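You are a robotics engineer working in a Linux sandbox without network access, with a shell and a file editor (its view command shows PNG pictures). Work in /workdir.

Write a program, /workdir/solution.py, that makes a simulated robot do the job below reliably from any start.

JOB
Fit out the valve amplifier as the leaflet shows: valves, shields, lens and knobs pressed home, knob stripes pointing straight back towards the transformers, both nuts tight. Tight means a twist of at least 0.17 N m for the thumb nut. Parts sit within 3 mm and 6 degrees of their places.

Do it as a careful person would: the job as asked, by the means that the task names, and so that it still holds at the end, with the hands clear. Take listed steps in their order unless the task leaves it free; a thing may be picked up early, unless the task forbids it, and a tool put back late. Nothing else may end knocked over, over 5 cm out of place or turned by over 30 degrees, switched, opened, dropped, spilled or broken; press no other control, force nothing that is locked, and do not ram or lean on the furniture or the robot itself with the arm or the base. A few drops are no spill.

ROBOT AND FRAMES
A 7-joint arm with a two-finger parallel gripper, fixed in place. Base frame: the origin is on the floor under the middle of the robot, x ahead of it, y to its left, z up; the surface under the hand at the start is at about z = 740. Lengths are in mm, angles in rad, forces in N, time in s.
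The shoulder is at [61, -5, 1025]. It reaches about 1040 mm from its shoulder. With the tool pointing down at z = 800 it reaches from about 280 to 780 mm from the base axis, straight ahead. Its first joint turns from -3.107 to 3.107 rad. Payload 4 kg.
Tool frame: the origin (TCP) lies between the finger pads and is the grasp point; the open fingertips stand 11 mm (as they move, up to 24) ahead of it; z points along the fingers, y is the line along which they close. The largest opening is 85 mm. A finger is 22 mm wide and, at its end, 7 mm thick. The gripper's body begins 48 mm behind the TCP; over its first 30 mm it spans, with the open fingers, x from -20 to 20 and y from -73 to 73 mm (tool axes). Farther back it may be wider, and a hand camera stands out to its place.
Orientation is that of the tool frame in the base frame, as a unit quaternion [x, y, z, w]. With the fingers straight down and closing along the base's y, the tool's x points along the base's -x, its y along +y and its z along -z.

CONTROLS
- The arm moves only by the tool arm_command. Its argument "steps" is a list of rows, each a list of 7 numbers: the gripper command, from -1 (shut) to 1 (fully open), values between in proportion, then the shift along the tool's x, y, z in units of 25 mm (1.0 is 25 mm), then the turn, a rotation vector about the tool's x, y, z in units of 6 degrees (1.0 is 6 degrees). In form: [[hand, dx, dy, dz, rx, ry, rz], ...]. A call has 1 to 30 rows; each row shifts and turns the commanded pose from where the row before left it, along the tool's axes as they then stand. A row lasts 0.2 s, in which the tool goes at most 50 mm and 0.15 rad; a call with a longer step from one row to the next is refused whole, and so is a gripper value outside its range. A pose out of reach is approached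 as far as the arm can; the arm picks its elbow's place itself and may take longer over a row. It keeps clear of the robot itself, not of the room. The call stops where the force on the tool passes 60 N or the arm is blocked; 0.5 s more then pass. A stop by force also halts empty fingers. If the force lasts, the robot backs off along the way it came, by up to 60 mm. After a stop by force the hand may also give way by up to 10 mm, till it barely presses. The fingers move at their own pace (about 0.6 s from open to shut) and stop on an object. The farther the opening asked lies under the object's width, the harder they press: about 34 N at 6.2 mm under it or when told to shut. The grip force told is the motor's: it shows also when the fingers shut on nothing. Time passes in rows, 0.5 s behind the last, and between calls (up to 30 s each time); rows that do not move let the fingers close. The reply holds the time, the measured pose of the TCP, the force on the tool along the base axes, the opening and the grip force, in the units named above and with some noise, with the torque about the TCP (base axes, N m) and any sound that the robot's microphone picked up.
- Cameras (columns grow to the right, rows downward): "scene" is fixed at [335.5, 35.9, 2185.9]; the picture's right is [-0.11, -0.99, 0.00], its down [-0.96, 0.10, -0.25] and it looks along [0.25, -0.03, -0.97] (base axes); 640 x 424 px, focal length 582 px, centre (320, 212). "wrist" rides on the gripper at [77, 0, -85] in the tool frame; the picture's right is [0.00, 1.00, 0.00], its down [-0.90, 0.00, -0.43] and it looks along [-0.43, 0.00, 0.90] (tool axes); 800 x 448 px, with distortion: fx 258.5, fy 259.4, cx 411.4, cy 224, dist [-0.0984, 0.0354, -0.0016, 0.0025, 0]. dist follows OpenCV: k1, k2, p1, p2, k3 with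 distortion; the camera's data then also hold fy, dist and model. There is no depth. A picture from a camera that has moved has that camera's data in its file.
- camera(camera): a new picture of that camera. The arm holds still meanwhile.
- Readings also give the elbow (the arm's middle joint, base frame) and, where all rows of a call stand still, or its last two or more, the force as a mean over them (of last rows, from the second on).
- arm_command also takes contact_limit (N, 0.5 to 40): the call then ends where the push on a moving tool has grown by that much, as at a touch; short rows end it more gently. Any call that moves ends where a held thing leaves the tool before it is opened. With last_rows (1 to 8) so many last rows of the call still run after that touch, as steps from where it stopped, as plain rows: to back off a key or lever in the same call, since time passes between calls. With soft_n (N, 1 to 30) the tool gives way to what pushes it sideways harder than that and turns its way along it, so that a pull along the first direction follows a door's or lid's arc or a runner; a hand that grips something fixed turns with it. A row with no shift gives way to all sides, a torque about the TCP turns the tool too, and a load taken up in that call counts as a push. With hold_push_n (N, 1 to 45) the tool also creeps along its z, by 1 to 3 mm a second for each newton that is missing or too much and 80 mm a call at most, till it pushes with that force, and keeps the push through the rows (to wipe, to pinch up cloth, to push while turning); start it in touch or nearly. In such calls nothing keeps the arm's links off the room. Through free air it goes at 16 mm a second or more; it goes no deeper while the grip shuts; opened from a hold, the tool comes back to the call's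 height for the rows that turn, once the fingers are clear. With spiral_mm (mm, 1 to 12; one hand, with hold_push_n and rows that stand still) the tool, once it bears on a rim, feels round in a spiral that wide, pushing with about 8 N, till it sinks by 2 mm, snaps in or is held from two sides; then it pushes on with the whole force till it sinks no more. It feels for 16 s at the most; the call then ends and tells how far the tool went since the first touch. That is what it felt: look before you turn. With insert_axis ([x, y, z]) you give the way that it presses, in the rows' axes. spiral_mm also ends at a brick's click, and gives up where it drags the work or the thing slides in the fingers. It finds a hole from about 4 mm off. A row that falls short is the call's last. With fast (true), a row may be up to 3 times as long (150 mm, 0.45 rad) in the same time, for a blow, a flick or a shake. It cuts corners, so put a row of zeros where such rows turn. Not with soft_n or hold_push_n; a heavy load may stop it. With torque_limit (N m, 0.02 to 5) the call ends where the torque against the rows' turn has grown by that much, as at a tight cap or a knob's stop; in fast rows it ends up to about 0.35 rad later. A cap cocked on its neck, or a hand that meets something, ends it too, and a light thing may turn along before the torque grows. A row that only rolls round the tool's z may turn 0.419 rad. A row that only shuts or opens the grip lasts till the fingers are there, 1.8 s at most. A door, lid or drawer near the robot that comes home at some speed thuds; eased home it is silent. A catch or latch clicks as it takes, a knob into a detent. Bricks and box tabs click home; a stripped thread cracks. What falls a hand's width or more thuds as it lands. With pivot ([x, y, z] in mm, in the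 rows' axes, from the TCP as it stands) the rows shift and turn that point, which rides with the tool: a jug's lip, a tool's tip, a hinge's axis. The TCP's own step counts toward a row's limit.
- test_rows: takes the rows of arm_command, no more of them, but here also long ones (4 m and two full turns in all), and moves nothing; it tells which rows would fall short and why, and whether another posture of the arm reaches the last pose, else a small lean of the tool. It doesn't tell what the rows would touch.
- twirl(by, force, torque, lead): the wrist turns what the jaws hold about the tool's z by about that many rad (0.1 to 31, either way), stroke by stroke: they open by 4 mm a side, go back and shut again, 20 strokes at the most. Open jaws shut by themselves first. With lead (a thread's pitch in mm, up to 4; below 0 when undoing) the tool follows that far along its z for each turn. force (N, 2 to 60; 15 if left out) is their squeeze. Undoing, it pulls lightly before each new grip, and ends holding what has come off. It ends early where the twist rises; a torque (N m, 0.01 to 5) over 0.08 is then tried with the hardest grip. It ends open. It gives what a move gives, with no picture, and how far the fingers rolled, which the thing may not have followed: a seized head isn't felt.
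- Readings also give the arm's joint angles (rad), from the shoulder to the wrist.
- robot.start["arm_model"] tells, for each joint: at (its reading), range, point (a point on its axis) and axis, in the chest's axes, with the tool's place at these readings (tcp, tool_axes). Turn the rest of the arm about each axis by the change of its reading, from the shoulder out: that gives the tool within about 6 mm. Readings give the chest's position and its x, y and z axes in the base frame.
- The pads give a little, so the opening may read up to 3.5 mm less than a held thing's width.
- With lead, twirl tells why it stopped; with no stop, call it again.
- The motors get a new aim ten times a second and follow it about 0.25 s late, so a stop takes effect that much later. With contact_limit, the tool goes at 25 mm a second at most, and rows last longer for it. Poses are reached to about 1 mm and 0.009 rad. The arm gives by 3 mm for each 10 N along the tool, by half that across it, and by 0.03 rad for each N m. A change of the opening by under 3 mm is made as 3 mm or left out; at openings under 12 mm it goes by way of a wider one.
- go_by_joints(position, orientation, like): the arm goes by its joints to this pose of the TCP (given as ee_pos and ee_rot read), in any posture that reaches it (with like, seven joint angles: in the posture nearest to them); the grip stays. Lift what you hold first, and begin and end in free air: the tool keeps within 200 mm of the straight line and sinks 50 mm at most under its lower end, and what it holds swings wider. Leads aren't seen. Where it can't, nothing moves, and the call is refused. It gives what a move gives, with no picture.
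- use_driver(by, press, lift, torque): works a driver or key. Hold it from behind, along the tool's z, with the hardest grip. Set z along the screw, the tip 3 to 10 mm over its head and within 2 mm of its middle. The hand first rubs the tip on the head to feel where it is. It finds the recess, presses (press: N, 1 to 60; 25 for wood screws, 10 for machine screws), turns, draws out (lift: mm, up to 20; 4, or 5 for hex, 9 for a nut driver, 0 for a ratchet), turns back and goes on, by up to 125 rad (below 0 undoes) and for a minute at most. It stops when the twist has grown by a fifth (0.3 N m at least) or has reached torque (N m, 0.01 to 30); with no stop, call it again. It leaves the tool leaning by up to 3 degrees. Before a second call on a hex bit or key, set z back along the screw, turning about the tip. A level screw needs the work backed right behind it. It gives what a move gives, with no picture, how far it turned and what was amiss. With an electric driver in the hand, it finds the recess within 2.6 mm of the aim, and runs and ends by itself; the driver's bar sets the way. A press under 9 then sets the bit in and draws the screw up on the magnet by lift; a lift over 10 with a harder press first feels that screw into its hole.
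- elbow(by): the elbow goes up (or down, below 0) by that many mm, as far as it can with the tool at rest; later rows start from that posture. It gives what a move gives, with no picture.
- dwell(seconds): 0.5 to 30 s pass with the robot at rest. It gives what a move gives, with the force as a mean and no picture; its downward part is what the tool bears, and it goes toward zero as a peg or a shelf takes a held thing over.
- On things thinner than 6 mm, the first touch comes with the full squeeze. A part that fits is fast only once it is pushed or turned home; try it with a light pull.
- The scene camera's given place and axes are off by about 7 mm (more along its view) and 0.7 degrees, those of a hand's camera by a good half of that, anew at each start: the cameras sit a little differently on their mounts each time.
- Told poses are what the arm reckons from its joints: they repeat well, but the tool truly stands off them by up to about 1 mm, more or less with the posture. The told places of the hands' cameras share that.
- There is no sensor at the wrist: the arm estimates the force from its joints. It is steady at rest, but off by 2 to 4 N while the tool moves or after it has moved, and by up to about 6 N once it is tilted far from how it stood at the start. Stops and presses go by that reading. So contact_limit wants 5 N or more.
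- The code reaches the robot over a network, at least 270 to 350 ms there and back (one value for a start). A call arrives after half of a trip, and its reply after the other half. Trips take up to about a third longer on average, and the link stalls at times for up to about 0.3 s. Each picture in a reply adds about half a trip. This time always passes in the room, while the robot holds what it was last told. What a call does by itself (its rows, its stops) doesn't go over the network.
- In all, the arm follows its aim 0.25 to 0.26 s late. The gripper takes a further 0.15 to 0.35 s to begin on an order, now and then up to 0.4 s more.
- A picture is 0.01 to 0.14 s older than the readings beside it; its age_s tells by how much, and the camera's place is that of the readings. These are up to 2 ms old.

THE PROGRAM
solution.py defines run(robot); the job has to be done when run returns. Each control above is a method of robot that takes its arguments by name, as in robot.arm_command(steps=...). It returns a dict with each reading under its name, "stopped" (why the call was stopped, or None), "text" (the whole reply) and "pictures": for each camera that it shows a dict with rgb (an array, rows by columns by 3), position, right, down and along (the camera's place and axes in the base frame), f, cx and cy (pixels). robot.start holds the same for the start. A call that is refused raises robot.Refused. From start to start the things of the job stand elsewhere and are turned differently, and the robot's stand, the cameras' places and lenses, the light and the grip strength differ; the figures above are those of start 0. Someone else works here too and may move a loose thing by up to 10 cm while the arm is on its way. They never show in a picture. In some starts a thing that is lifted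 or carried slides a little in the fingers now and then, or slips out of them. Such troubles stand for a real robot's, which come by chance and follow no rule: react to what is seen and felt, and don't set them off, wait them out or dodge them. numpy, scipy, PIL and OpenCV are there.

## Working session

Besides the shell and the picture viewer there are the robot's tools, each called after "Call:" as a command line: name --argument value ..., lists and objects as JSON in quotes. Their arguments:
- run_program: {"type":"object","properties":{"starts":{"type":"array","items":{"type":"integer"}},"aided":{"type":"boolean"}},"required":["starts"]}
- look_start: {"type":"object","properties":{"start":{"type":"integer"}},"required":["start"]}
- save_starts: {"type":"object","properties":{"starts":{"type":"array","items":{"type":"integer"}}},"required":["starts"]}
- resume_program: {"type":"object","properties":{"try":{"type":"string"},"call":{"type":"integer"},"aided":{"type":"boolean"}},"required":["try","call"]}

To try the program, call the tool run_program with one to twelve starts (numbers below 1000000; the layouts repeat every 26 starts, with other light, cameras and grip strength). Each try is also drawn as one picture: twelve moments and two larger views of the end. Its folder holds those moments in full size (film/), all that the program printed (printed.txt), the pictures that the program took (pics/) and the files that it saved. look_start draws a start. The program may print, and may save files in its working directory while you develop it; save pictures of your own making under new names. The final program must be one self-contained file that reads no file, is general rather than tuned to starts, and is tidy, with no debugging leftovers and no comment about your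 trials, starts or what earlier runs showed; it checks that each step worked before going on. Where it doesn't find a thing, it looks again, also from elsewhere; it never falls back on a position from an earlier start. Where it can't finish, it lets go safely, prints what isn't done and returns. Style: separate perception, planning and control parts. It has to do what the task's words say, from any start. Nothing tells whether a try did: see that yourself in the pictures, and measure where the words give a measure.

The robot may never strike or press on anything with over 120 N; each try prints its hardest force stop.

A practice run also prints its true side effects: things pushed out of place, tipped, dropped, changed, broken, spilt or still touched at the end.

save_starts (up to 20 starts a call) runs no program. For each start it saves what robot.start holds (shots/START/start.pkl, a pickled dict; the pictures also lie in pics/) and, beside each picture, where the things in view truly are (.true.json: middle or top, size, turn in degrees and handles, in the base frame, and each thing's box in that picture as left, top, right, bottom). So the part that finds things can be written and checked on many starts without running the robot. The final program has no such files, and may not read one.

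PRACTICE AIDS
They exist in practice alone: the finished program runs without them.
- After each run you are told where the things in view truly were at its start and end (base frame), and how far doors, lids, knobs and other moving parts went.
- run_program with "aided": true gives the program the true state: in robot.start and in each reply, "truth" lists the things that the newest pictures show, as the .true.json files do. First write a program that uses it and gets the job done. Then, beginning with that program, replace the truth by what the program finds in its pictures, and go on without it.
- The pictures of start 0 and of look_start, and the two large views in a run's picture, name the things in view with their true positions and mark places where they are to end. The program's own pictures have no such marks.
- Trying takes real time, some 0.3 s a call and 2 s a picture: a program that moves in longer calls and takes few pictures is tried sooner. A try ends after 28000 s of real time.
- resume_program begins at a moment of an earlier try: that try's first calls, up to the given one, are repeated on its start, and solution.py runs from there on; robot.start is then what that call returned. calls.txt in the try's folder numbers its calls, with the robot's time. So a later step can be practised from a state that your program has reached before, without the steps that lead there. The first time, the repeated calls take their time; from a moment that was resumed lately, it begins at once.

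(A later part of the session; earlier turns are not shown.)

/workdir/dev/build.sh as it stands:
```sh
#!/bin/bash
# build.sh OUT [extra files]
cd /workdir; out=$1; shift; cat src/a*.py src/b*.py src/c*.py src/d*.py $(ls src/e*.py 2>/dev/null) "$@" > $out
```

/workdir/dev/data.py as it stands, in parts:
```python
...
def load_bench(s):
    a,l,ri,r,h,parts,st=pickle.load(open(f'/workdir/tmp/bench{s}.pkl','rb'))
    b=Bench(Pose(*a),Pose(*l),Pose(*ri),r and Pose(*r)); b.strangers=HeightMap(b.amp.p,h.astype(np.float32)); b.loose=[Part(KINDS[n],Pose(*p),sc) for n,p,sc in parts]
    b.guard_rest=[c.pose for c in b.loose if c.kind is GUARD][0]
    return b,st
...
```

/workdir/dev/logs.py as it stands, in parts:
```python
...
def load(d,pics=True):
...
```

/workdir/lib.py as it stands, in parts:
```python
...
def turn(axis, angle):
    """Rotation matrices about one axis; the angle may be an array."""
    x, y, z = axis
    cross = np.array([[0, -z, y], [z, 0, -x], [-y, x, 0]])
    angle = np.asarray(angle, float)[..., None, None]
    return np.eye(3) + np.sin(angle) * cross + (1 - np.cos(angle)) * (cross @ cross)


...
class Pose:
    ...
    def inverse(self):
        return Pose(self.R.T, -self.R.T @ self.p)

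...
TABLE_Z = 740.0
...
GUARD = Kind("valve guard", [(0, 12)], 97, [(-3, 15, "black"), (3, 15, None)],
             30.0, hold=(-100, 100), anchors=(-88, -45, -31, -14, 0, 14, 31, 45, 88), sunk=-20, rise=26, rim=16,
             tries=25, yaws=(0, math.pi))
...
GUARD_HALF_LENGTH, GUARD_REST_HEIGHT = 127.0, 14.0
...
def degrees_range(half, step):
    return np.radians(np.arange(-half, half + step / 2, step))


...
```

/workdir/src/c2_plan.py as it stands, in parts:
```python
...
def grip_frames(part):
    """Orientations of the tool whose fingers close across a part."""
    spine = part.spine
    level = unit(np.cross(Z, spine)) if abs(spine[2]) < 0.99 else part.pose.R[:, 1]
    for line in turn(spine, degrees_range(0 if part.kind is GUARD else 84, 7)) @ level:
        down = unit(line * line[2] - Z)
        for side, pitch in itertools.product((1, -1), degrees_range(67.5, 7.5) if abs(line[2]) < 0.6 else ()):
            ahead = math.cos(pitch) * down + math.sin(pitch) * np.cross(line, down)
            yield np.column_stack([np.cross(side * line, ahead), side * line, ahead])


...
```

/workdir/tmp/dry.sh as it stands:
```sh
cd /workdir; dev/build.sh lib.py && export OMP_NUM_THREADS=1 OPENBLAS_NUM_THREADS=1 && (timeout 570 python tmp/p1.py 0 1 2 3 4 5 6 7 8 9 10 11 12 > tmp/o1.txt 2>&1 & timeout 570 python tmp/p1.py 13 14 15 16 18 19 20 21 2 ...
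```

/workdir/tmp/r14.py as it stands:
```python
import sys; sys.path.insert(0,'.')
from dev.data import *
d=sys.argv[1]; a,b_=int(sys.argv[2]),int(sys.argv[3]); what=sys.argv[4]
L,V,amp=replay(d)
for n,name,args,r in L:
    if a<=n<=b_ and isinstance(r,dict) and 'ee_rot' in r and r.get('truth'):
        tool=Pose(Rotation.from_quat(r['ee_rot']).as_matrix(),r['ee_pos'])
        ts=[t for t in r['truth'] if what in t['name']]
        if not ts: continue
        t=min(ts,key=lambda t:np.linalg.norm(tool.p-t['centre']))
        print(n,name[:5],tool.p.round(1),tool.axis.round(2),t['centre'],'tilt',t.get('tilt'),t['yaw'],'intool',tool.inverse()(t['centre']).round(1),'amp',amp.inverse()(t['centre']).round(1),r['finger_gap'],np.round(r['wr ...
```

View /workdir/tmp/a.png

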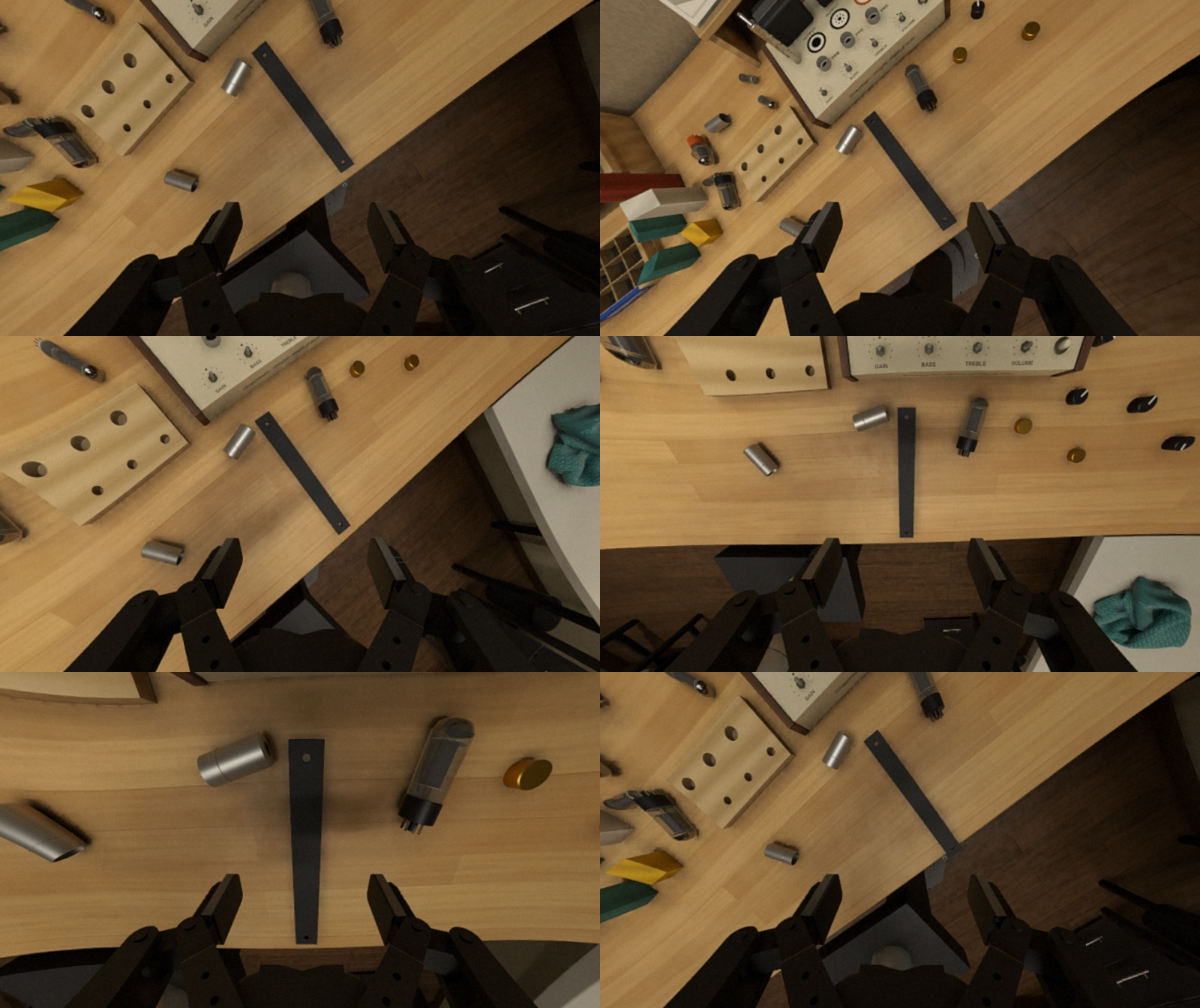

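```bash
cd /workdir; export OMP_NUM_THREADS=1; python tmp/r14.py runs/035_start16 73 95 guard | cut -c1-190; python tmp/r14.py runs/035_start94 86 96 guard | cut -c1-190
```

```text
73 go_by [ 368.3 -279.4 1000.3] [-0.55 -0.01 -0.83] [345.0, -279.0, 980.0] tilt 4 178.0 intool [ 8.2  0.8 29.8] amp [ -81.1 -280.9  188.1] 30.4 [ 1. -4.  2.]
74 arm_c [ 368.7 -278.9  798.8] [-0.55 -0.   -0.83] [346.0, -279.0, 778.0] tilt 4 177.0 intool [ 7.5  0.  29.9] amp [ -81.1 -279.9  -13.9] 30.4 [-1. -1.  1.]
75 arm_c [ 368.7 -278.7  765.8] [-0.55 -0.01 -0.83] [346.0, -279.0, 745.0] tilt 4 178.0 intool [ 7.4  0.1 29.9] amp [ -81.1 -279.9  -46.9] 30.4 [-1. -3.  1.]
76 arm_c [ 368.8 -278.8  766. ] [-0.55 -0.01 -0.83] [346.0, -279.0, 743.0] tilt 0 178.0 intool [ 6.3  0.2 31.8] amp [ -81.1 -279.9  -48.9] 44.4 [-1. -3.  2.]
77 arm_c [ 368.5 -278.8  797.9] [-0.55 -0.01 -0.83] [346.0, -279.0, 743.0] tilt 0 178.0 intool [-11.6   0.2  58.2] amp [ -81.1 -279.9  -48.9] 44.4 [-1. -2. -1.]
78 arm_c [ 368.2 -279.6  999.6] [-0.55 -0.01 -0.83] [346.0, -279.0, 743.0] tilt 0 178.0 intool [-123.     1.4  226.3] amp [ -81.1 -279.9  -48.9] 44.4 [-1. -2. -0.]
79 arm_c [ 368.2 -279.6  999.3] [-0.55 -0.01 -0.83] [346.0, -279.0, 743.0] tilt 0 178.0 intool [-123.4    1.3  225.7] amp [ -81.1 -279.9  -48.9] 84.8 [-1. -2. -0.]
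80 go_by [ 296.7 -239.7  984.4] [ 0.12 -0.09 -0.99] [346.0, -279.0, 743.0] tilt 0 178.0 intool [ 26.3   0.  248.1] amp [ -81.1 -279.9  -48.9] 84.8 [ 2.  1. -2.]
82 go_by [ 278.8 -287.7  970.8] [ 0.49 -0.15 -0.86] [346.0, -279.0, 743.0] tilt 0 178.0 intool [-70.2   1.  227.1] amp [ -81.1 -279.9  -48.9] 84.8 [ 3.  2. -1.]
84 go_by [ 328.3 -201.3  975.7] [ 0.15 -0.37 -0.92] [346.0, -279.0, 743.0] tilt 0 178.0 intool [-24.3  -1.3 244.8] amp [ -81.1 -279.9  -48.9] 84.8 [ 4.  1. -2.]
86 go_by [ 384.3 -280.5  999.7] [ 0.  0. -1.] [346.0, -279.0, 743.0] tilt 0 178.0 intool [-38.3   0.2 256.7] amp [ -81.1 -279.9  -48.9] 84.8 [0. 0. 0.]
88 arm_c [ 384.3 -279.1  830.2] [-0.  0. -1.] [346.0, -279.0, 743.0] tilt 0 178.0 intool [-38.1   1.2  87.3] amp [ -81.1 -279.9  -48.9] 84.8 [ 2. -2.  0.]
90 arm_c [ 384.5 -279.3  830.6] [ 0. -0. -1.] [346.0, -279.0, 743.0] tilt 0 178.0 intool [-38.5   0.9  87.6] amp [ -81.1 -279.9  -48.9] 44.0 [ 2. -2.  0.]
91 arm_c [ 384.6 -280.7  795.4] [-0.  0. -1.] [316.0, -274.0, 743.0] tilt 0 179.0 intool [-68.7  -4.4  52.5] amp [ -86.2 -309.9  -48.9] 44.0 [ 2. -2. -1.]
92 arm_c [ 385.9 -279.9  795.4] [ 0. -0. -1.] [316.0, -274.0, 743.0] tilt 0 179.0 intool [-70.   -3.8  52.4] amp [ -86.2 -309.9  -48.9] 44.0 [ 2. -1. -1.]
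93 arm_c [ 384.8 -279.9  765.6] [ 0.   -0.01 -1.  ] [316.0, -274.0, 743.0] tilt 0 179.0 intool [-69.   -3.8  22.4] amp [ -86.2 -309.9  -48.9] 44.0 [1. 0. 1.]
94 arm_c [ 384.9 -279.9  766. ] [ 0.   -0.01 -1.  ] [316.0, -277.0, 743.0] tilt 0 177.0 intool [-69.   -0.7  22.9] amp [ -83.2 -309.9  -48.9] 30.4 [1. 0. 1.]
95 arm_c [ 385.  -279.6  794.9] [ 0.   -0.01 -1.  ] [317.0, -277.0, 743.0] tilt 0 178.0 intool [-68.3  -0.7  51.6] amp [ -83.2 -308.9  -48.9] 0.0 [ 2. -2. -0.]
86 go_by [ 345.  -278.8 1000.5] [-0.13 -0.   -0.99] [343.0, -279.0, 743.0] tilt 0 -180.0 intool [-31.4   0.3 255.6] amp [ -80.3 -282.3  -49.1] 85.1 [-1.  0. -3.]
88 arm_c [ 345.7 -278.8  830.4] [-0.13  0.   -0.99] [343.0, -279.0, 743.0] tilt 0 -180.0 intool [-9.  -0.4 87. ] amp [ -80.3 -282.3  -49.1] 85.1 [-0. -0. -1.]
90 arm_c [ 345.6 -278.9  830.9] [-0.13  0.   -0.99] [343.0, -279.0, 743.0] tilt 0 -180.0 intool [-9.  -0.3 87.5] amp [ -80.3 -282.3  -49.1] 44.2 [-0. -1. -1.]
91 arm_c [ 344.7 -278.9  797. ] [-0.13  0.   -0.99] [343.0, -279.0, 743.0] tilt 0 -180.0 intool [-5.4 -0.2 53.8] amp [ -80.3 -282.3  -49.1] 44.2 [ 0. -0.  0.]
92 arm_c [ 344.9 -279.5  766.9] [-0.13  0.   -0.99] [343.0, -279.0, 743.0] tilt 0 -180.0 intool [-1.3  0.5 23.9] amp [ -80.3 -282.3  -49.1] 44.2 [-1. -0.  1.]
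93 arm_c [ 345.2 -279.5  766.8] [-0.13 -0.   -0.99] [343.0, -280.0, 743.0] tilt 0 180.0 intool [-0.9 -0.5 23.9] amp [ -79.3 -282.3  -49.1] 30.1 [-2. -0. -0.]
94 arm_c [ 345.4 -278.9  797.2] [-0.13 -0.   -0.99] [343.0, -279.0, 774.0] tilt 0 -180.0 intool [-0.6 -0.1 23.3] amp [ -80.3 -282.3  -18.1] 30.1 [-1. -1. -4.]
95 arm_c [ 344.4 -278.8  999.8] [-0.13 -0.   -0.99] [342.0, -279.0, 976.0] tilt 0 -180.0 intool [-0.8 -0.2 23.9] amp [ -80.3 -283.3  183.9] 30.1 [-0.  0. -4.]
96 go_by [ 633.2 -354.1  999.3] [ 0.   -0.13 -0.99] [633.0, -357.0, 976.0] tilt 0 -90.0 intool [-0.1  0.2 23.5] amp [ -2.    7.6 183.9] 30.1 [-2. -0. -2.]
```

```bash
cd /workdir; export OMP_NUM_THREADS=1; cat > tmp/j1.py <<'E'
import sys,pickle,glob,numpy as np
for d in sys.argv[1:]:
    try:
        f=open(d+'/log.pkl','rb'); L=[]
        while True:
            try: L.append(pickle.load(f))
            except EOFError: break
        if len(L)==1: L=L[0]
    except Exception as e: print(d,'no log',e); continue
    prev=None; pp=None
    for n,name,args,r in L:
        if not isinstance(r,dict) or 'ee_pos' not in r: continue
        T=r.get('truth')
        if T and prev:
            for t in T:
                c=np.array(t['centre']); same=[np.array(u['centre']) for u in prev if u['name']==t['name']]
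                now=[np.array(u['centre']) for u in T if u['name']==t['name']]
                if not same or min(np.linalg.norm(c-s) for s in same)<8 or c[2]>775: continue
                gone=[s for s in same if min(np.linalg.norm(s-x) for x in now)>8 and s[2]<775 and np.linalg.norm(s-c)<130]
                if gone and pg>25 and r['finger_gap']>25:
                    s=min(gone,key=lambda s:np.linalg.norm(s-c))
                    print(d[5:],n,name[:6],t['name'],s,'->',c,'moved',round(np.linalg.norm(s-c)),'tool dist',round(np.linalg.norm(pp-s)),round(np.linalg.norm(np.array(r['ee_pos'])-s)),'t',r['time_s'])
        prev=T; pp=np.array(r['ee_pos']); pg=r['finger_gap']
E
python tmp/j1.py runs/02[89]_* runs/03[02345]_* 2>&1 | cut -c1-170 | head -90
```

```text
030_start0 325 arm_co rectifier valve [437. 180. 763.] -> [437. 193. 758.] moved 14 tool dist 101 255 t 554.6
030_start0 592 arm_co valve shield [965. 306. 754.] -> [975. 306. 757.] moved 10 tool dist 27 26 t 1060.4
032_start9 332 arm_co valve shield [434. 301. 754.] -> [442. 302. 754.] moved 8 tool dist 17 17 t 698.5
033_start15 381 arm_co valve shield [442. 302. 754.] -> [455. 304. 754.] moved 13 tool dist 18 49 t 804.7
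033_start18 574 arm_co valve shield [855. 120. 754.] -> [872. 116. 754.] moved 17 tool dist 27 28 t 1186.8
033_start3 236 arm_co rectifier valve [ 384. -440.  764.] -> [ 381. -447.  758.] moved 10 tool dist 108 256 t 463.3
034_start21 49 arm_co valve shield [974. 239. 754.] -> [959. 246. 769.] moved 22 tool dist 54 64 t 145.4
034_start21 50 arm_co valve shield [959. 246. 769.] -> [968. 247. 754.] moved 18 tool dist 42 48 t 147.3
034_start21 70 arm_co valve shield [968. 247. 754.] -> [950. 254. 769.] moved 24 tool dist 51 71 t 211.2
034_start21 71 arm_co valve shield [950. 254. 769.] -> [944. 246. 754.] moved 18 tool dist 46 52 t 213.1
034_start42 295 arm_co valve guard [396. 201. 774.] -> [395. 201. 743.] moved 31 tool dist 97 94 t 593.9
034_start73 49 arm_co valve shield [974. 239. 754.] -> [959. 245. 768.] moved 21 tool dist 55 64 t 140.0
034_start73 50 arm_co valve shield [959. 245. 768.] -> [961. 241. 754.] moved 15 tool dist 43 49 t 141.8
034_start99 49 arm_co valve shield [974. 239. 754.] -> [970. 244. 761.] moved 9 tool dist 54 63 t 143.1
034_start99 50 arm_co valve shield [970. 244. 761.] -> [992. 298. 754.] moved 59 tool dist 54 62 t 145.0
034_start99 51 arm_co valve shield [992. 298. 754.] -> [1001.  320.  754.] moved 24 tool dist 91 93 t 146.0
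035_start16 91 arm_co valve guard [ 346. -279.  743.] -> [ 316. -274.  743.] moved 30 tool dist 96 65 t 248.3
035_start16 112 arm_co valve guard [ 318. -278.  743.] -> [ 317. -278.  772.] moved 29 tool dist 51 70 t 295.3
035_start16 130 arm_co valve guard [ 320. -278.  743.] -> [ 320. -277.  773.] moved 30 tool dist 45 66 t 332.1
035_start21 49 arm_co valve shield [974. 239. 754.] -> [973. 251. 762.] moved 14 tool dist 54 61 t 146.1
035_start21 50 arm_co valve shield [973. 251. 762.] -> [972. 247. 754.] moved 9 tool dist 48 56 t 148.0
035_start21 71 arm_co valve shield [971. 246. 754.] -> [977. 259. 754.] moved 14 tool dist 57 81 t 214.1
035_start21 97 arm_co valve shield [979. 264. 754.] -> [975. 256. 754.] moved 9 tool dist 72 78 t 291.1
035_start21 122 arm_co valve shield [977. 259. 754.] -> [983. 275. 754.] moved 17 tool dist 50 74 t 366.6
035_start21 123 arm_co valve shield [983. 275. 754.] -> [977. 259. 754.] moved 17 tool dist 60 65 t 368.5
035_start21 148 arm_co valve shield [976. 258. 754.] -> [981. 270. 754.] moved 13 tool dist 55 80 t 442.5
035_start42 110 arm_co valve guard [ 342. -281.  743.] -> [ 343. -281.  773.] moved 30 tool dist 46 67 t 294.0
035_start47 51 arm_co valve shield [974. 239. 754.] -> [974. 250. 761.] moved 13 tool dist 53 59 t 148.0
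035_start47 99 arm_co valve shield [977. 258. 754.] -> [983. 274. 754.] moved 17 tool dist 50 74 t 292.0
035_start47 100 arm_co valve shield [983. 274. 754.] -> [975. 255. 754.] moved 21 tool dist 60 65 t 293.9
035_start47 125 arm_co valve shield [977. 258. 754.] -> [983. 273. 754.] moved 16 tool dist 50 74 t 368.9
035_start47 126 arm_co valve shield [983. 273. 754.] -> [977. 259. 754.] moved 15 tool dist 61 66 t 370.8
035_start47 151 arm_co valve shield [976. 256. 754.] -> [979. 266. 754.] moved 10 tool dist 56 79 t 443.9
035_start73 49 arm_co valve shield [974. 239. 754.] -> [974. 250. 760.] moved 13 tool dist 54 61 t 141.4
035_start73 71 arm_co valve shield [976. 251. 754.] -> [983. 266. 754.] moved 17 tool dist 61 84 t 206.5
035_start94 70 arm_co valve guard [ 669. -683.  752.] -> [ 669. -683.  775.] moved 23 tool dist 34 51 t 185.4
035_start94 94 arm_co valve guard [ 343. -280.  743.] -> [ 343. -279.  774.] moved 31 tool dist 24 54 t 251.0
035_start99 135 arm_co valve shield [974. 239. 754.] -> [973. 250. 762.] moved 14 tool dist 54 60 t 360.6
035_start99 136 arm_co valve shield [973. 250. 762.] -> [982. 281. 754.] moved 33 tool dist 49 56 t 362.5
035_start99 137 arm_co valve shield [982. 281. 754.] -> [990. 300. 754.] moved 21 tool dist 66 66 t 363.6
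```

```bash
cd /workdir; sed -i 's/13 14 15 16 18/13 14 15 16 17 18/' tmp/dry.sh; bash tmp/dry.sh
```

```text
0 26s ou . f.>. | re 7 | sm . 8 S85>. | va . f.>. w36/0_.>. | va . | th . . | kn . . . . | la .
1 21s ou . f.>. | re . | sm f.>. f.>. w36/0_.>. | va . 7 . | va w23/0_.>. | th . . | kn . . . . | la .
2 23s ou . w23/0_.>. | re f.>. | sm . 8 . | va . 7 f.>. | va w11/0_.>. | th . . | kn . . . . | la .
3 21s ou . f.>. | re 7 | sm w24/0_8>. 7 f.>. | va . 7 f.>. | va w11/0_.>. | th . . | kn . . . . | la .
4 18s ou . . | re f.>. | sm . . f7>. | va . . w35/0_.>. | va . | th . . | kn . . . . | la .
5 13s ou . f.>. | re . | sm . 7 . | va . f.>. 7 | va . | th . . | kn . 7 . . | la .
6 16s ou . f.>. | re f.>. | sm 7 . . | va 8 . f.>. | va . | th . . | kn . . . . | la .
7 13s ou . . | re 7 | sm . 8 f.>. | va . f.>. 7 | va . | th . . | kn . . . . | la .
8 17s ou . 7 | re f.>7 | sm . f.>. f.>. | va . f.>. . | va f.>. | th . . | kn . . . . | la .
9 49s ou f.>. f.>. | re 7 | sm . f.>. f.>. | va . f.>. T15>T15>w44/0_10>. | va w23/0_.>. | th . . | kn . . . . | la .
10 14s ou 7 . | re 7 | sm . f.>. f.>. | va . f.>. f.>. | va . | th . . | kn . . . f.>. | la .
11 14s ou 7 7 | re . | sm f.>. f.>. f.>. | va 7 f.>. . | va . | th . . | kn . . f.>. . | la .
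12 30s ou . . | re f.>7 | sm . f.>. S80>. | va . f.>. w36/0_.>. | va . | th . . | kn . . . . | la .
13 19s ou 7 . | re f.>. | sm f.>. . . | va . f.>. f.>. | va w11/0_.>. | th . . | kn . . . . | la .
14 17s ou . f.>. | re 7 | sm 7 . 7 | va . . . | va w11/0_.>. | th . . | kn . . . . | la .
15 17s ou . . | re f.>7 | sm . f.>7 f.>. | va . f.>. f.>. | va . | th . . | kn . . . . | la .
16 21s ou . 7 | re 7 | sm f.>. . w36/0_.>. | va . 8 . | va S55>w36/0_.>. | th . . | kn . 7 . f.>. | la .
17 18s ou f.>. f.>. | re 8 | sm f.>. f.>. f.>. | va . f.>. . | va . | th . . | kn . . . . | la .
18 22s ou . f.>8 | re 7 | sm f.>. 7 . | va f.>. f.>. w36/0_.!>. | va . | th . . | kn . . . . | la .
19 21s ou . f.>. | re f.>7 | sm f.>. f.>. w23/0_.>. | va . 7 . | va . | th . . | kn . . . . | la .
20 13s ou f.>. 7 | re . | sm 7 . f.>. | va . . 7 | va . | th . . | kn . . . . | la .
21 36s ou 8 f.>. | re f.>7 | sm f.>. f.>. . | va . . T9>T15>w11/10_9>. | va . | th . . | kn . . . . | la .
22 20s ou . S76>f.>. | re 7 | sm 7 f.>. f.>. | va . . . | va . | th . . | kn . . . . | la .
23 42s ou f.>. T15>7 | re 7 | sm f.>. T15>f.>. NONE[1139.  235.] | va . w35/0_.>. f.>. | va w23/0_.>. | th . . | kn . . . . | la .
24 36s ou 8 . | re . | sm S120>. S59>f.>7 S114>f.>. | va 7 . . | va w23/0_.>. | th . . | kn . . . . | la .
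25 35s ou . 7 | re . | sm . T15>. T10>S45>7 | va f.>. . f.>. | va . | th . . | kn . . . . | la .
```

```bash
cd /workdir; export OMP_NUM_THREADS=1; cp lib.py tmp/lib_new.py; cat tmp/src_034/[a-e]*.py > lib.py; python tmp/p1.py 1v 2v 3v 8v 9v 13v 14v 23v 24v +guard | grep -v "^[0-9]"; cp tmp/lib_new.py lib.py; for r in 032_start1 030_start2 033_start3 030_start8 032_start9 032_start13 033_start14 030_start23; do echo $r; grep -A9 "valve guard (0" runs/$r/say.txt | grep -v "push\|seen\|thumb" | tr '\n' ';' | cut -c1-300; echo; done
```

```text
valve guard (0, 12) True [332. -63. -93.] slant 26 roll -14 load [34.8 -0.  32.8] open 14.0 14.0 grip z [ 0.37  0.24 -0.9 ] 4.5 0.2
valve guard (0, 12) True [ 367. -146.  -93.] slant 17 roll -7 load [-0.9  0.  13.9] open 14.0 14.0 grip z [ 0.28  0.01 -0.96] 3.1 0.1
valve guard (0, 12) True [355. -51. -93.] slant 26 roll -14 load [23.7  0.  28.2] open 14.0 14.0 grip z [ 0.39  0.21 -0.9 ] 3.3 0.2
valve guard (0, 12) True [333. -42. -93.] slant 38 roll -7 load [29.7 -0.  39.7] open 14.0 14.0 grip z [ 0.52  0.33 -0.79] 3.6 0.2
valve guard (0, 12) True [366. -94. -93.] slant 16 roll -14 load [-0.1 -0.  15.9] open 14.0 14.0 grip z [ 0.21  0.17 -0.96] 3.0 0.1
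valve guard (0, 12) True [348. -85. -93.] slant 7 roll -7 load [-0.   0.  11.6] open 14.0 14.0 grip z [ 0.06  0.11 -0.99] 2.2 0.4
valve guard (0, 12) True [328. -92. -93.] slant 14 roll 14 load [-0.   0.  14.5] open 14.0 14.0 grip z [ 0.07  0.23 -0.97] 2.9 0.1
valve guard (0, 12) True [ 258. -152.  -93.] slant 14 roll -14 load [-0.   0.  14.5] open 14.0 14.0 grip z [ 0.1   0.22 -0.97] 2.9 0.4
valve guard (0, 12) True [336. -70. -93.] slant 33 roll -14 load [31.9  0.  37.9] open 14.0 14.0 grip z [ 0.52  0.15 -0.84] 4.4 0.3
032_start1
619 valve guard (0, 12) fit [ 814. -390.] 4.4;628   gap 0.5 off [-0.3  0.3 -0.2];635   touch [0.1 0.3 0.5];638   press [0.3 0.2 0.5] False;651   gap 0.1 off [-1.2  0.3 -0.1];657   touch [-0.5 -0.3  6.7];

030_start2
406 valve guard (0, 12) fit [ 680. -427.] 2.9;415   gap 0.4 off [-0.2  0.7 -0.7];426   touch [0.2 0.2 7.8];429   press [-0.7  0.1  7.3] False;432   touch [ 0.4 -0.8  7. ];435   touch [0.4 0.9 3. ];440   press [0.6 0.7 0.4] False;

033_start3
512 valve guard (0, 12) fit [ 776. -415.] 3.7;522   gap 0.3 off [-0.   0.4  0.2];529   touch [0.  0.  1.2];532   press [0.1 0.  1.2] False;545   gap 0.2 off [-0.2  0.3  0.1];552   touch [0.5 0.4 6.4];

030_start8
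434 valve guard (0, 12) fit [ 835. -443.] 3.5;444   gap 0.4 off [0.6 0.2 0.9];455   touch [0.3 0.3 0.8];457   press [ 0.1 -0.   1.1] False;471   gap 0.1 off [-0.2 -0.5  0.9];482   touch [-0.  -0.2  7.1];

032_start9
678 valve guard (0, 12) fit [ 733. -377.] 3.0;688   gap 0.4 off [ 0.2 -0.1  0.3];695   touch [ 0.4 -0.8  0.7];698   press [-0.3 -0.1  0.7] False;711   gap 0.1 off [ 0.2 -0.   0.1];718   touch [-0.   0.4  6.1];

032_start13
361 valve guard (0, 12) fit [ 693. -358.] 2.6;371   gap 0.0 off [-0.6 -0.8 -0.2];377   touch [ 0.2  0.1 -0.1];379   press [ 0.4  0.4 -0.1] False;392   gap -0.4 off [ 0.2  0.  -0.3];399   touch [0.3 0.1 9. ];

033_start14
357 valve guard (0, 12) fit [ 736. -337.] 3.1;367   gap 0.4 off [ 0.2  0.  -0.1];374   touch [0.2 0.1 0.2];377   press [0.3 0.3 0.2] False;390   gap -0.2 off [-0.5  0.4 -0.4];397   touch [-0.6  0.7  5.9];

030_start23
625 valve guard (0, 12) fit [ 778. -267.] 3.2;636   gap 0.4 off [-1.   0.   0.9];647   touch [ 0.4 -0.1  0.3];650   press [-0.1  0.1  0.3] False;664   gap -0.3 off [-0.3 -0.5 -1.1];675   touch [-0.4 -0.3  5.3];
```

```bash
cd /workdir; export OMP_NUM_THREADS=1; python - <<'E'
def sub(f,a,b):
    s=open(f).read(); assert s.count(a)==1,(f,a,s.count(a)); open(f,'w').write(s.replace(a,b))
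sub('src/c2_plan.py',"""    for line in turn(spine, degrees_range(0 if part.kind is GUARD else 84, 7)) @ level:
""","""    steepest = 84 if part.kind is not GUARD else 14 if part.pose.p[2] > TABLE_Z + GUARD_REST_HEIGHT else 0
    for line in turn(spine, degrees_range(steepest, 7)) @ level:
""")
E
dev/build.sh lib.py; (python tmp/p1.py 23v +small +output > tmp/o1.txt & python tmp/p1.py 25v 9v +small +shield > tmp/o2.txt; wait; cat tmp/o1.txt tmp/o2.txt | cut -c1-170); python - <<'E'
import sys; sys.path.insert(0,'.')
from dev.data import *
import json
b,st=load_bench(23)
for p in b.loose: print(p.kind.name,p.pose.p.round(),round(p.score,2),b.riser.inverse()(p.pose.p).round())
for t in json.load(open(sorted(__import__('glob').glob('shots/23/pics/*scene*.true.json'))[0])) : print(t if isinstance(t,str) else (t['name'],t.get('centre')))
E
```

```text
output valve (0, 12) False [-459. -161.  -95.] slant 121 roll -7 load [ 0.2  0.  18.1] open 14.0 14.0 grip z [-0.09  0.5  -0.86] 2.5 0.3
output valve (0, 12) True [-207. -433.  -95.] slant 69 roll 0 load [-2.6  0.  14.6] open 14.0 14.0 grip z [-0.35 -0.16 -0.92] 4.2 0.8
shove output valve [-234. -133.  -95.] run [-9. 32.  0.] True tip [-238. -127.  -77.] [-0.14  0.22 -0.97] 0.3 0 90
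output valve (-62, 12) True [-238. -119.  -95.] slant 69 roll 14 load [ 5.4  0.  18. ] open 14.0 14.0 grip z [ 0.3   0.32 -0.9 ] 6.5 0.6
small valve (45, -42) False [-233.  -53. -100.] slant 135 roll -7 load [-8.5 -0.  18.9] open 14.0 14.0 grip z [ 0.43  0.57 -0.7 ] 6.4 0.2
small valve (45, -42) True [-207. -433. -100.] slant 67 roll 0 load [ 6.   0.  22.5] open 14.0 14.0 grip z [-0.38  0.04 -0.92] 4.7 0.7
shove small valve [-243. -288. -100.] run [-10. -31.   0.] True tip [-243. -288.  -90.] [-0.  0. -1.] 0.2 0 90
small valve (-15, -42) False [-247. -302. -100.] slant 90 roll 0 load [-8.   0.  16.1] open 10.0 14.0 grip z [ 0.  0. -1.] 2.9 0.1
small valve (-15, -42) True [-207. -433. -100.] slant 30 roll 0 load [-1.3  0.  24.9] open 14.0 14.0 grip z [ 0.79  0.35 -0.5 ] 3.9 0.3
23 30s ou f.>. T15>7 | sm f7>. T15>f.>. NONE[1139.  235.]
small valve (45, -42) True [-336. -381. -100.] slant 68 roll 0 load [ 6.  -0.  22.5] open 14.0 14.0 grip z [-0.21  0.32 -0.92] 5.6 0.6
shove small valve [-210. -145. -100.] run [ 9. 32.  0.] True tip [-210. -145.  -90.] [-0.  0. -1.] 0.2 0 90
small valve (-15, -42) True [-205. -131. -100.] slant 68 roll -7 load [ 5.   0.  24.8] open 10.0 14.0 grip z [ 0.4  -0.   -0.92] 6.0 0.5
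shove small valve [-269. -149. -100.] run [-2. 22.  0.] True tip [-269. -149.  -90.] [-0.  0. -1.] 0.2 0 90
shove small valve [-270. -139. -100.] run [57.  5.  0.] False tip [-320. -143. -105.] [-0.  0. -1.] 1.2 0 0
small valve (-75, -42) True [-225. -135. -100.] slant 67 roll -7 load [ 5.   0.  24.8] open 6.0 14.0 grip z [-0.37 -0.14 -0.92] 7.0 0.5
valve shield (45, -42) False [-298.  -81.  -96.] slant 98 roll 0 load [ 2.9 -0.  13.4] open 14.0 14.0 grip z [-0.09  0.1  -0.99] 2.0 0.3
valve shield (45, -42) True [-478. -430.  -96.] slant 30 roll 0 load [ 0.7  0.  19.9] open 14.0 14.0 grip z [ 0.54  0.67 -0.5 ] 3.7 0.4
valve shield (-15, -42) True [-236.  -62.  -96.] slant 60 roll 0 load [ 3.1 -0.  17.9] open 14.0 14.0 grip z [ 0.    0.5  -0.87] 3.6 0.4
valve shield (-75, -42) False [-465.  -54.  -96.] slant 120 roll 0 load [ 1.1  0.  16.7] open 14.0 14.0 grip z [-0.45  0.21 -0.87] 2.1 0.3
valve shield (-75, -42) True [-478. -430.  -96.] slant 30 roll 0 load [ 0.7  0.  19.9] open 14.0 14.0 grip z [ 0.54  0.67 -0.5 ] 3.7 0.5
25 30s sm . T15>. T10>S45>7 | va f.>. . f.>.
small valve (-75, -42) True [  42. -347. -100.] slant 30 roll 0 load [-1.3  0.  24.9] open 14.0 14.0 grip z [ 0.87  0.02 -0.5 ] 4.1 0.5
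small valve (45, -42) False [-130. -327. -100.] slant 90 roll 0 load [-8.   0.  16.1] open 14.0 14.0 grip z [ 0.  0. -1.] 2.3 0.2
small valve (45, -42) True [-331. -412. -100.] slant 30 roll 0 load [-1.3 -0.  24.9] open 14.0 14.0 grip z [ 0.64  0.58 -0.5 ] 3.9 0.5
small valve (-15, -42) False [-439. -244. -100.] slant 98 roll 0 load [-0.8  0.  17.4] open 14.0 14.0 grip z [-0.03  0.13 -0.99] 2.2 0.2
small valve (-15, -42) True [-331. -412. -100.] slant 30 roll 0 load [-1.3  0.  24.9] open 14.0 14.0 grip z [-0.64 -0.58 -0.5 ] 4.5 0.9
valve shield (-75, -42) True [-187. -403.  -96.] slant 60 roll 0 load [-3.1  0.  17.9] open 14.0 14.0 grip z [ 0.39 -0.31 -0.87] 4.2 0.7
valve shield (45, -42) False [-414.  -40.  -96.] slant 143 roll 0 load [-1.2  0.  16.6] open 14.0 14.0 grip z [ 0.3   0.73 -0.61] 2.7 0.2
valve shield (45, -42) True [-310. -392.  -96.] slant 52 roll 0 load [ 2.3  0.  18.7] open 14.0 14.0 grip z [-0.6  -0.09 -0.79] 4.0 0.8
shove valve shield [-259.   55.  -96.] run [-23. -24.   0.] True tip [-255.   63.  -77.] [ 0.27  0.65 -0.71] 1.4 0 90
shove valve shield [-269.   44.  -96.] run [-23. -24.   0.] True tip [-266.   53.  -77.] [ 0.26  0.66 -0.71] 1.1 0 90
valve shield (-15, -42) False [-279.   34.  -96.] slant 55 roll 7 load [ 7.6  0.  37.8] open 35.0 14.0 grip z [ 0.05  0.87 -0.5 ] 9.5 0.3
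valve shield (-15, -42) True [-310. -392.  -96.] slant 30 roll 0 load [ 7.9  0.  32.4] open 14.0 14.0 grip z [ 0.68  0.54 -0.5 ] 3.7 0.4
9 33s sm . f.>. f.>. | va . f.>. T15>T15>w44/0_10>.
thumb nut [ 492. -183.  747.] 0.84 [ 172. -437. -103.]
valve guard [ 777. -267.  757.] 0.84 [ 258. -152.  -93.]
thumb nut [ 586. -220.  747.] 0.84 [ 210. -344. -103.]
knob [ 670. -496.  748.] 0.83 [ 486. -261. -102.]
knob [ 555. -292.  748.] 0.81 [ 281. -375. -102.]
valve shield [836. 353. 754.] 0.8 [-362.  -91.  -96.]
output valve [795. 224. 755.] 0.79 [-234. -133.  -95.]
small valve [875. 224. 750.] 0.78 [-233.  -53. -100.]
small valve [640. 232. 750.] 0.76 [-243. -288. -100.]
knob [ 671. -230.  748.] 0.76 [ 220. -259. -102.]
valve shield [881. 290. 754.] 0.74 [-299.  -46.  -96.]
knob [ 675. -182.  748.] 0.72 [ 172. -254. -102.]
small valve [1139.  235.  750.] 0.71 [-244.  211. -100.]
output valve [766. 450. 755.] 0.7 [-459. -161.  -95.]
lamp lens [ 641. -398.  748.] 0.69 [ 388. -289. -102.]
valve shield [534. 316. 754.] 0.69 [-327. -394.  -96.]
rectifier valve [592. 451. 758.] 0.69 [-461. -335.  -92.]
time_s
things
```

```bash
cd /workdir; export OMP_NUM_THREADS=1; cat tmp/s6.py; sed -n 1,200p dev/data.py | grep -v "^$" | head -70; python - <<'E'
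import json,glob
for f in sorted(glob.glob('shots/23/pics/*.true.json')):
    for t in json.load(open(f))['things']:
        if 'small' in t['name']: print(f,t)
E
```

```text
import sys; sys.path.insert(0,'.')
from dev.data import *
# cache benches from the survey data
for s in map(int,sys.argv[1:]):
    V,amp,st=survey(s)
    lf=find_leaflet(V,amp); b=Bench(amp,lf,fit_riser(V,lf),find_rack(V,amp,560,178))
    b.loose=find_parts(V,b,amp.p,640)
    b.strangers=map_strangers(V,b)
    print(s,len(b.loose),[(c.kind.name,round(c.score,2)) for c in b.loose if c.score<.62],flush=True)
    save_bench(s,b,st)
import sys,pickle,os; sys.path.insert(0,'/workdir')
from dev.logs import *; from dev.mont import *; from lib import *
import lib
np.set_printoptions(suppress=True,precision=2,linewidth=200)
NAMES={'output valve':OUTPUT,'rectifier valve':RECTIFIER,'small valve':SMALL,'valve shield':SHIELD,'valve guard':GUARD,'thumb nut':NUT,'amplifier knob':KNOB,'lamp lens':LENS}
KINDS={k.name:k for k in LEAFLET_ORDER}
def folder(s): return f'/workdir/runs/{"014" if s<12 else "016" if s<19 else "017"}_start{s}'
def scene(s):
    P,T,st=shots(folder(s)); f=f'/workdir/tmp/cal{s}.pkl'
    if not os.path.exists(f):
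        V=[View(p_,g,np.zeros(6)) for p_,g in P]; amp,corr=calibrate(V,find_amplifier(V[0])[1]); pickle.dump((amp.R,amp.p,corr),open(f,'wb'))
    R,p,corr=pickle.load(open(f,'rb'))
    V=[View(p_,g,corr) for p_,g in P]; parts=[]
    for t in T:
        if t['name'] in NAMES:
            k=NAMES[t['name']]; y=t['yaw']+{OUTPUT:-90,RECTIFIER:-90,SMALL:-90,KNOB:90}.get(k,0)
            parts.append((k,resting_pose(k,*t['centre'][:2],math.radians(y)),t))
    return V,Pose(R,p),parts,T,st
def save_bench(s,b,st):
    P=lambda p:None if p is None else (p.R,p.p)
    pickle.dump((P(b.amp),P(b.leaflet),P(b.riser),P(b.rack),b.strangers.heights.astype(np.int16),[(c.kind.name,P(c.pose),c.score) for c in b.loose],{k:v for k,v in st.items() if k!='pictures'}),open(f'/workdir/tmp/bench{s}.pkl','wb'))
def load_bench(s):
    a,l,ri,r,h,parts,st=pickle.load(open(f'/workdir/tmp/bench{s}.pkl','rb'))
    b=Bench(Pose(*a),Pose(*l),Pose(*ri),r and Pose(*r)); b.strangers=HeightMap(b.amp.p,h.astype(np.float32)); b.loose=[Part(KINDS[n],Pose(*p),sc) for n,p,sc in parts]
    b.guard_rest=[c.pose for c in b.loose if c.kind is GUARD][0]
    return b,st
def draw(b,room=None):
    room=room or b.room(); im=cv2.applyColorMap(((room.heights-740)*1.6).clip(0,255).astype(np.uint8),cv2.COLORMAP_TURBO)
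    for c in b.loose:
        if c.kind.lying: r,k=room.cells(c.pose([0,0,c.kind.top])); cv2.circle(im,(int(k),int(r)),5,(255,255,255),-1)
    return np.ascontiguousarray(im.transpose(1,0,2)[::-1,::-1][420:1220,130:1470])
def replay(d):
    """log, corrected views by call number, amp pose"""
    L=load(d); gap=85; P={}
    for n,name,a,r in L:
        if isinstance(r,dict):
            gap=r.get('finger_gap',gap)
            if n and r.get('pictures'): P[n]=(r['pictures']['wrist'],gap,r.get('truth'))
    f=f'{d}/cal.pkl'
    if not os.path.exists(f):
        V=[View(p,g,np.zeros(6)) for p,g,_ in list(P.values())[:17]]; amp,corr=calibrate(V,find_amplifier(V[0])[1]); pickle.dump((amp.R,amp.p,corr),open(f,'wb'))
    R,p,corr=pickle.load(open(f,'rb'))
    class VV(dict):
        def __missing__(s,n): s[n]=View(P[n][0],P[n][1],corr); s[n].truth=P[n][2]; return s[n]
    V=VV(); V.calls=list(P)
    return L,V,Pose(R,p)
def rebuild(d):
    """bench as the run's survey gave it"""
    L=load(d); gap=85; P=[]
    first=int(open(d+'/say.txt').readline().split()[0])
    for n,name,a,r in L:
        if isinstance(r,dict):
            gap=r.get('finger_gap',gap)
            if 0<n<=first and r.get('pictures'): P.append((r['pictures']['wrist'],gap))
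    V=[View(p,g,np.zeros(6)) for p,g in P]; amp,corr=calibrate(V,find_amplifier(V[0])[1]); pickle.dump((amp.R,amp.p,corr),open(d+'/cal.pkl','wb'))
    lf=find_leaflet(V,amp); b=Bench(amp,lf,fit_riser(V,lf),find_rack(V,amp,560,178)); b.loose=find_parts(V,b,amp.p,640)
    b.guard_rest=next(p.pose for p in b.loose if p.kind is GUARD); b.strangers=map_strangers(V,b)
    return b,V,L[0][3]
def overlay(view,room,centre,half=110,z=None,step=.5):
    """a view flattened at height z with the room's outlines"""
    g=plane_grid(Pose(np.eye(3),[*centre[:2],z or centre[2]]),half,half,step)
    im=np.ascontiguousarray(sample(view.rgb,view.lens.project(g))[...,::-1]); h=room.at(g)
    im[cv2.morphologyEx(h,cv2.MORPH_GRADIENT,np.ones((2,2)))>6]=(0,255,0)
    return np.ascontiguousarray(im.transpose(1,0,2)[::-1,::-1])
def survey(s):
    P,R,p,corr,st=pickle.load(open(f'/workdir/tmp/sv_{s}.pkl','rb'))
    return [View(a,g,corr) for a,g in P],Pose(R,p),st
shots/23/pics/000_scene.true.json {'name': 'small valve', 'centre': [740.0, 247.0, 772.0], 'size': [20.0, 20.0, 55.0], 'yaw': 132.0, 'tilt': 26, 'foot_top_z': [741.0, 803.0], 'box': [222, 180, 237, 201]}
shots/23/pics/000_scene.true.json {'name': 'small valve', 'centre': [637.0, 232.0, 750.0], 'size': [20.0, 20.0, 55.0], 'yaw': 164.0, 'tilt': 90, 'foot_top_z': [740.0, 760.0], 'box': [190, 213, 208, 229]}
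shots/23/pics/000_wrist.true.json {'name': 'small valve', 'centre': [740.0, 247.0, 772.0], 'size': [20.0, 20.0, 55.0], 'yaw': 132.0, 'tilt': 26, 'foot_top_z': [741.0, 803.0], 'box': [562, 280, 595, 306]}
shots/23/pics/000_wrist.true.json {'name': 'small valve', 'centre': [637.0, 232.0, 750.0], 'size': [20.0, 20.0, 55.0], 'yaw': 164.0, 'tilt': 90, 'foot_top_z': [740.0, 760.0], 'box': [561, 218, 596, 237]}
```

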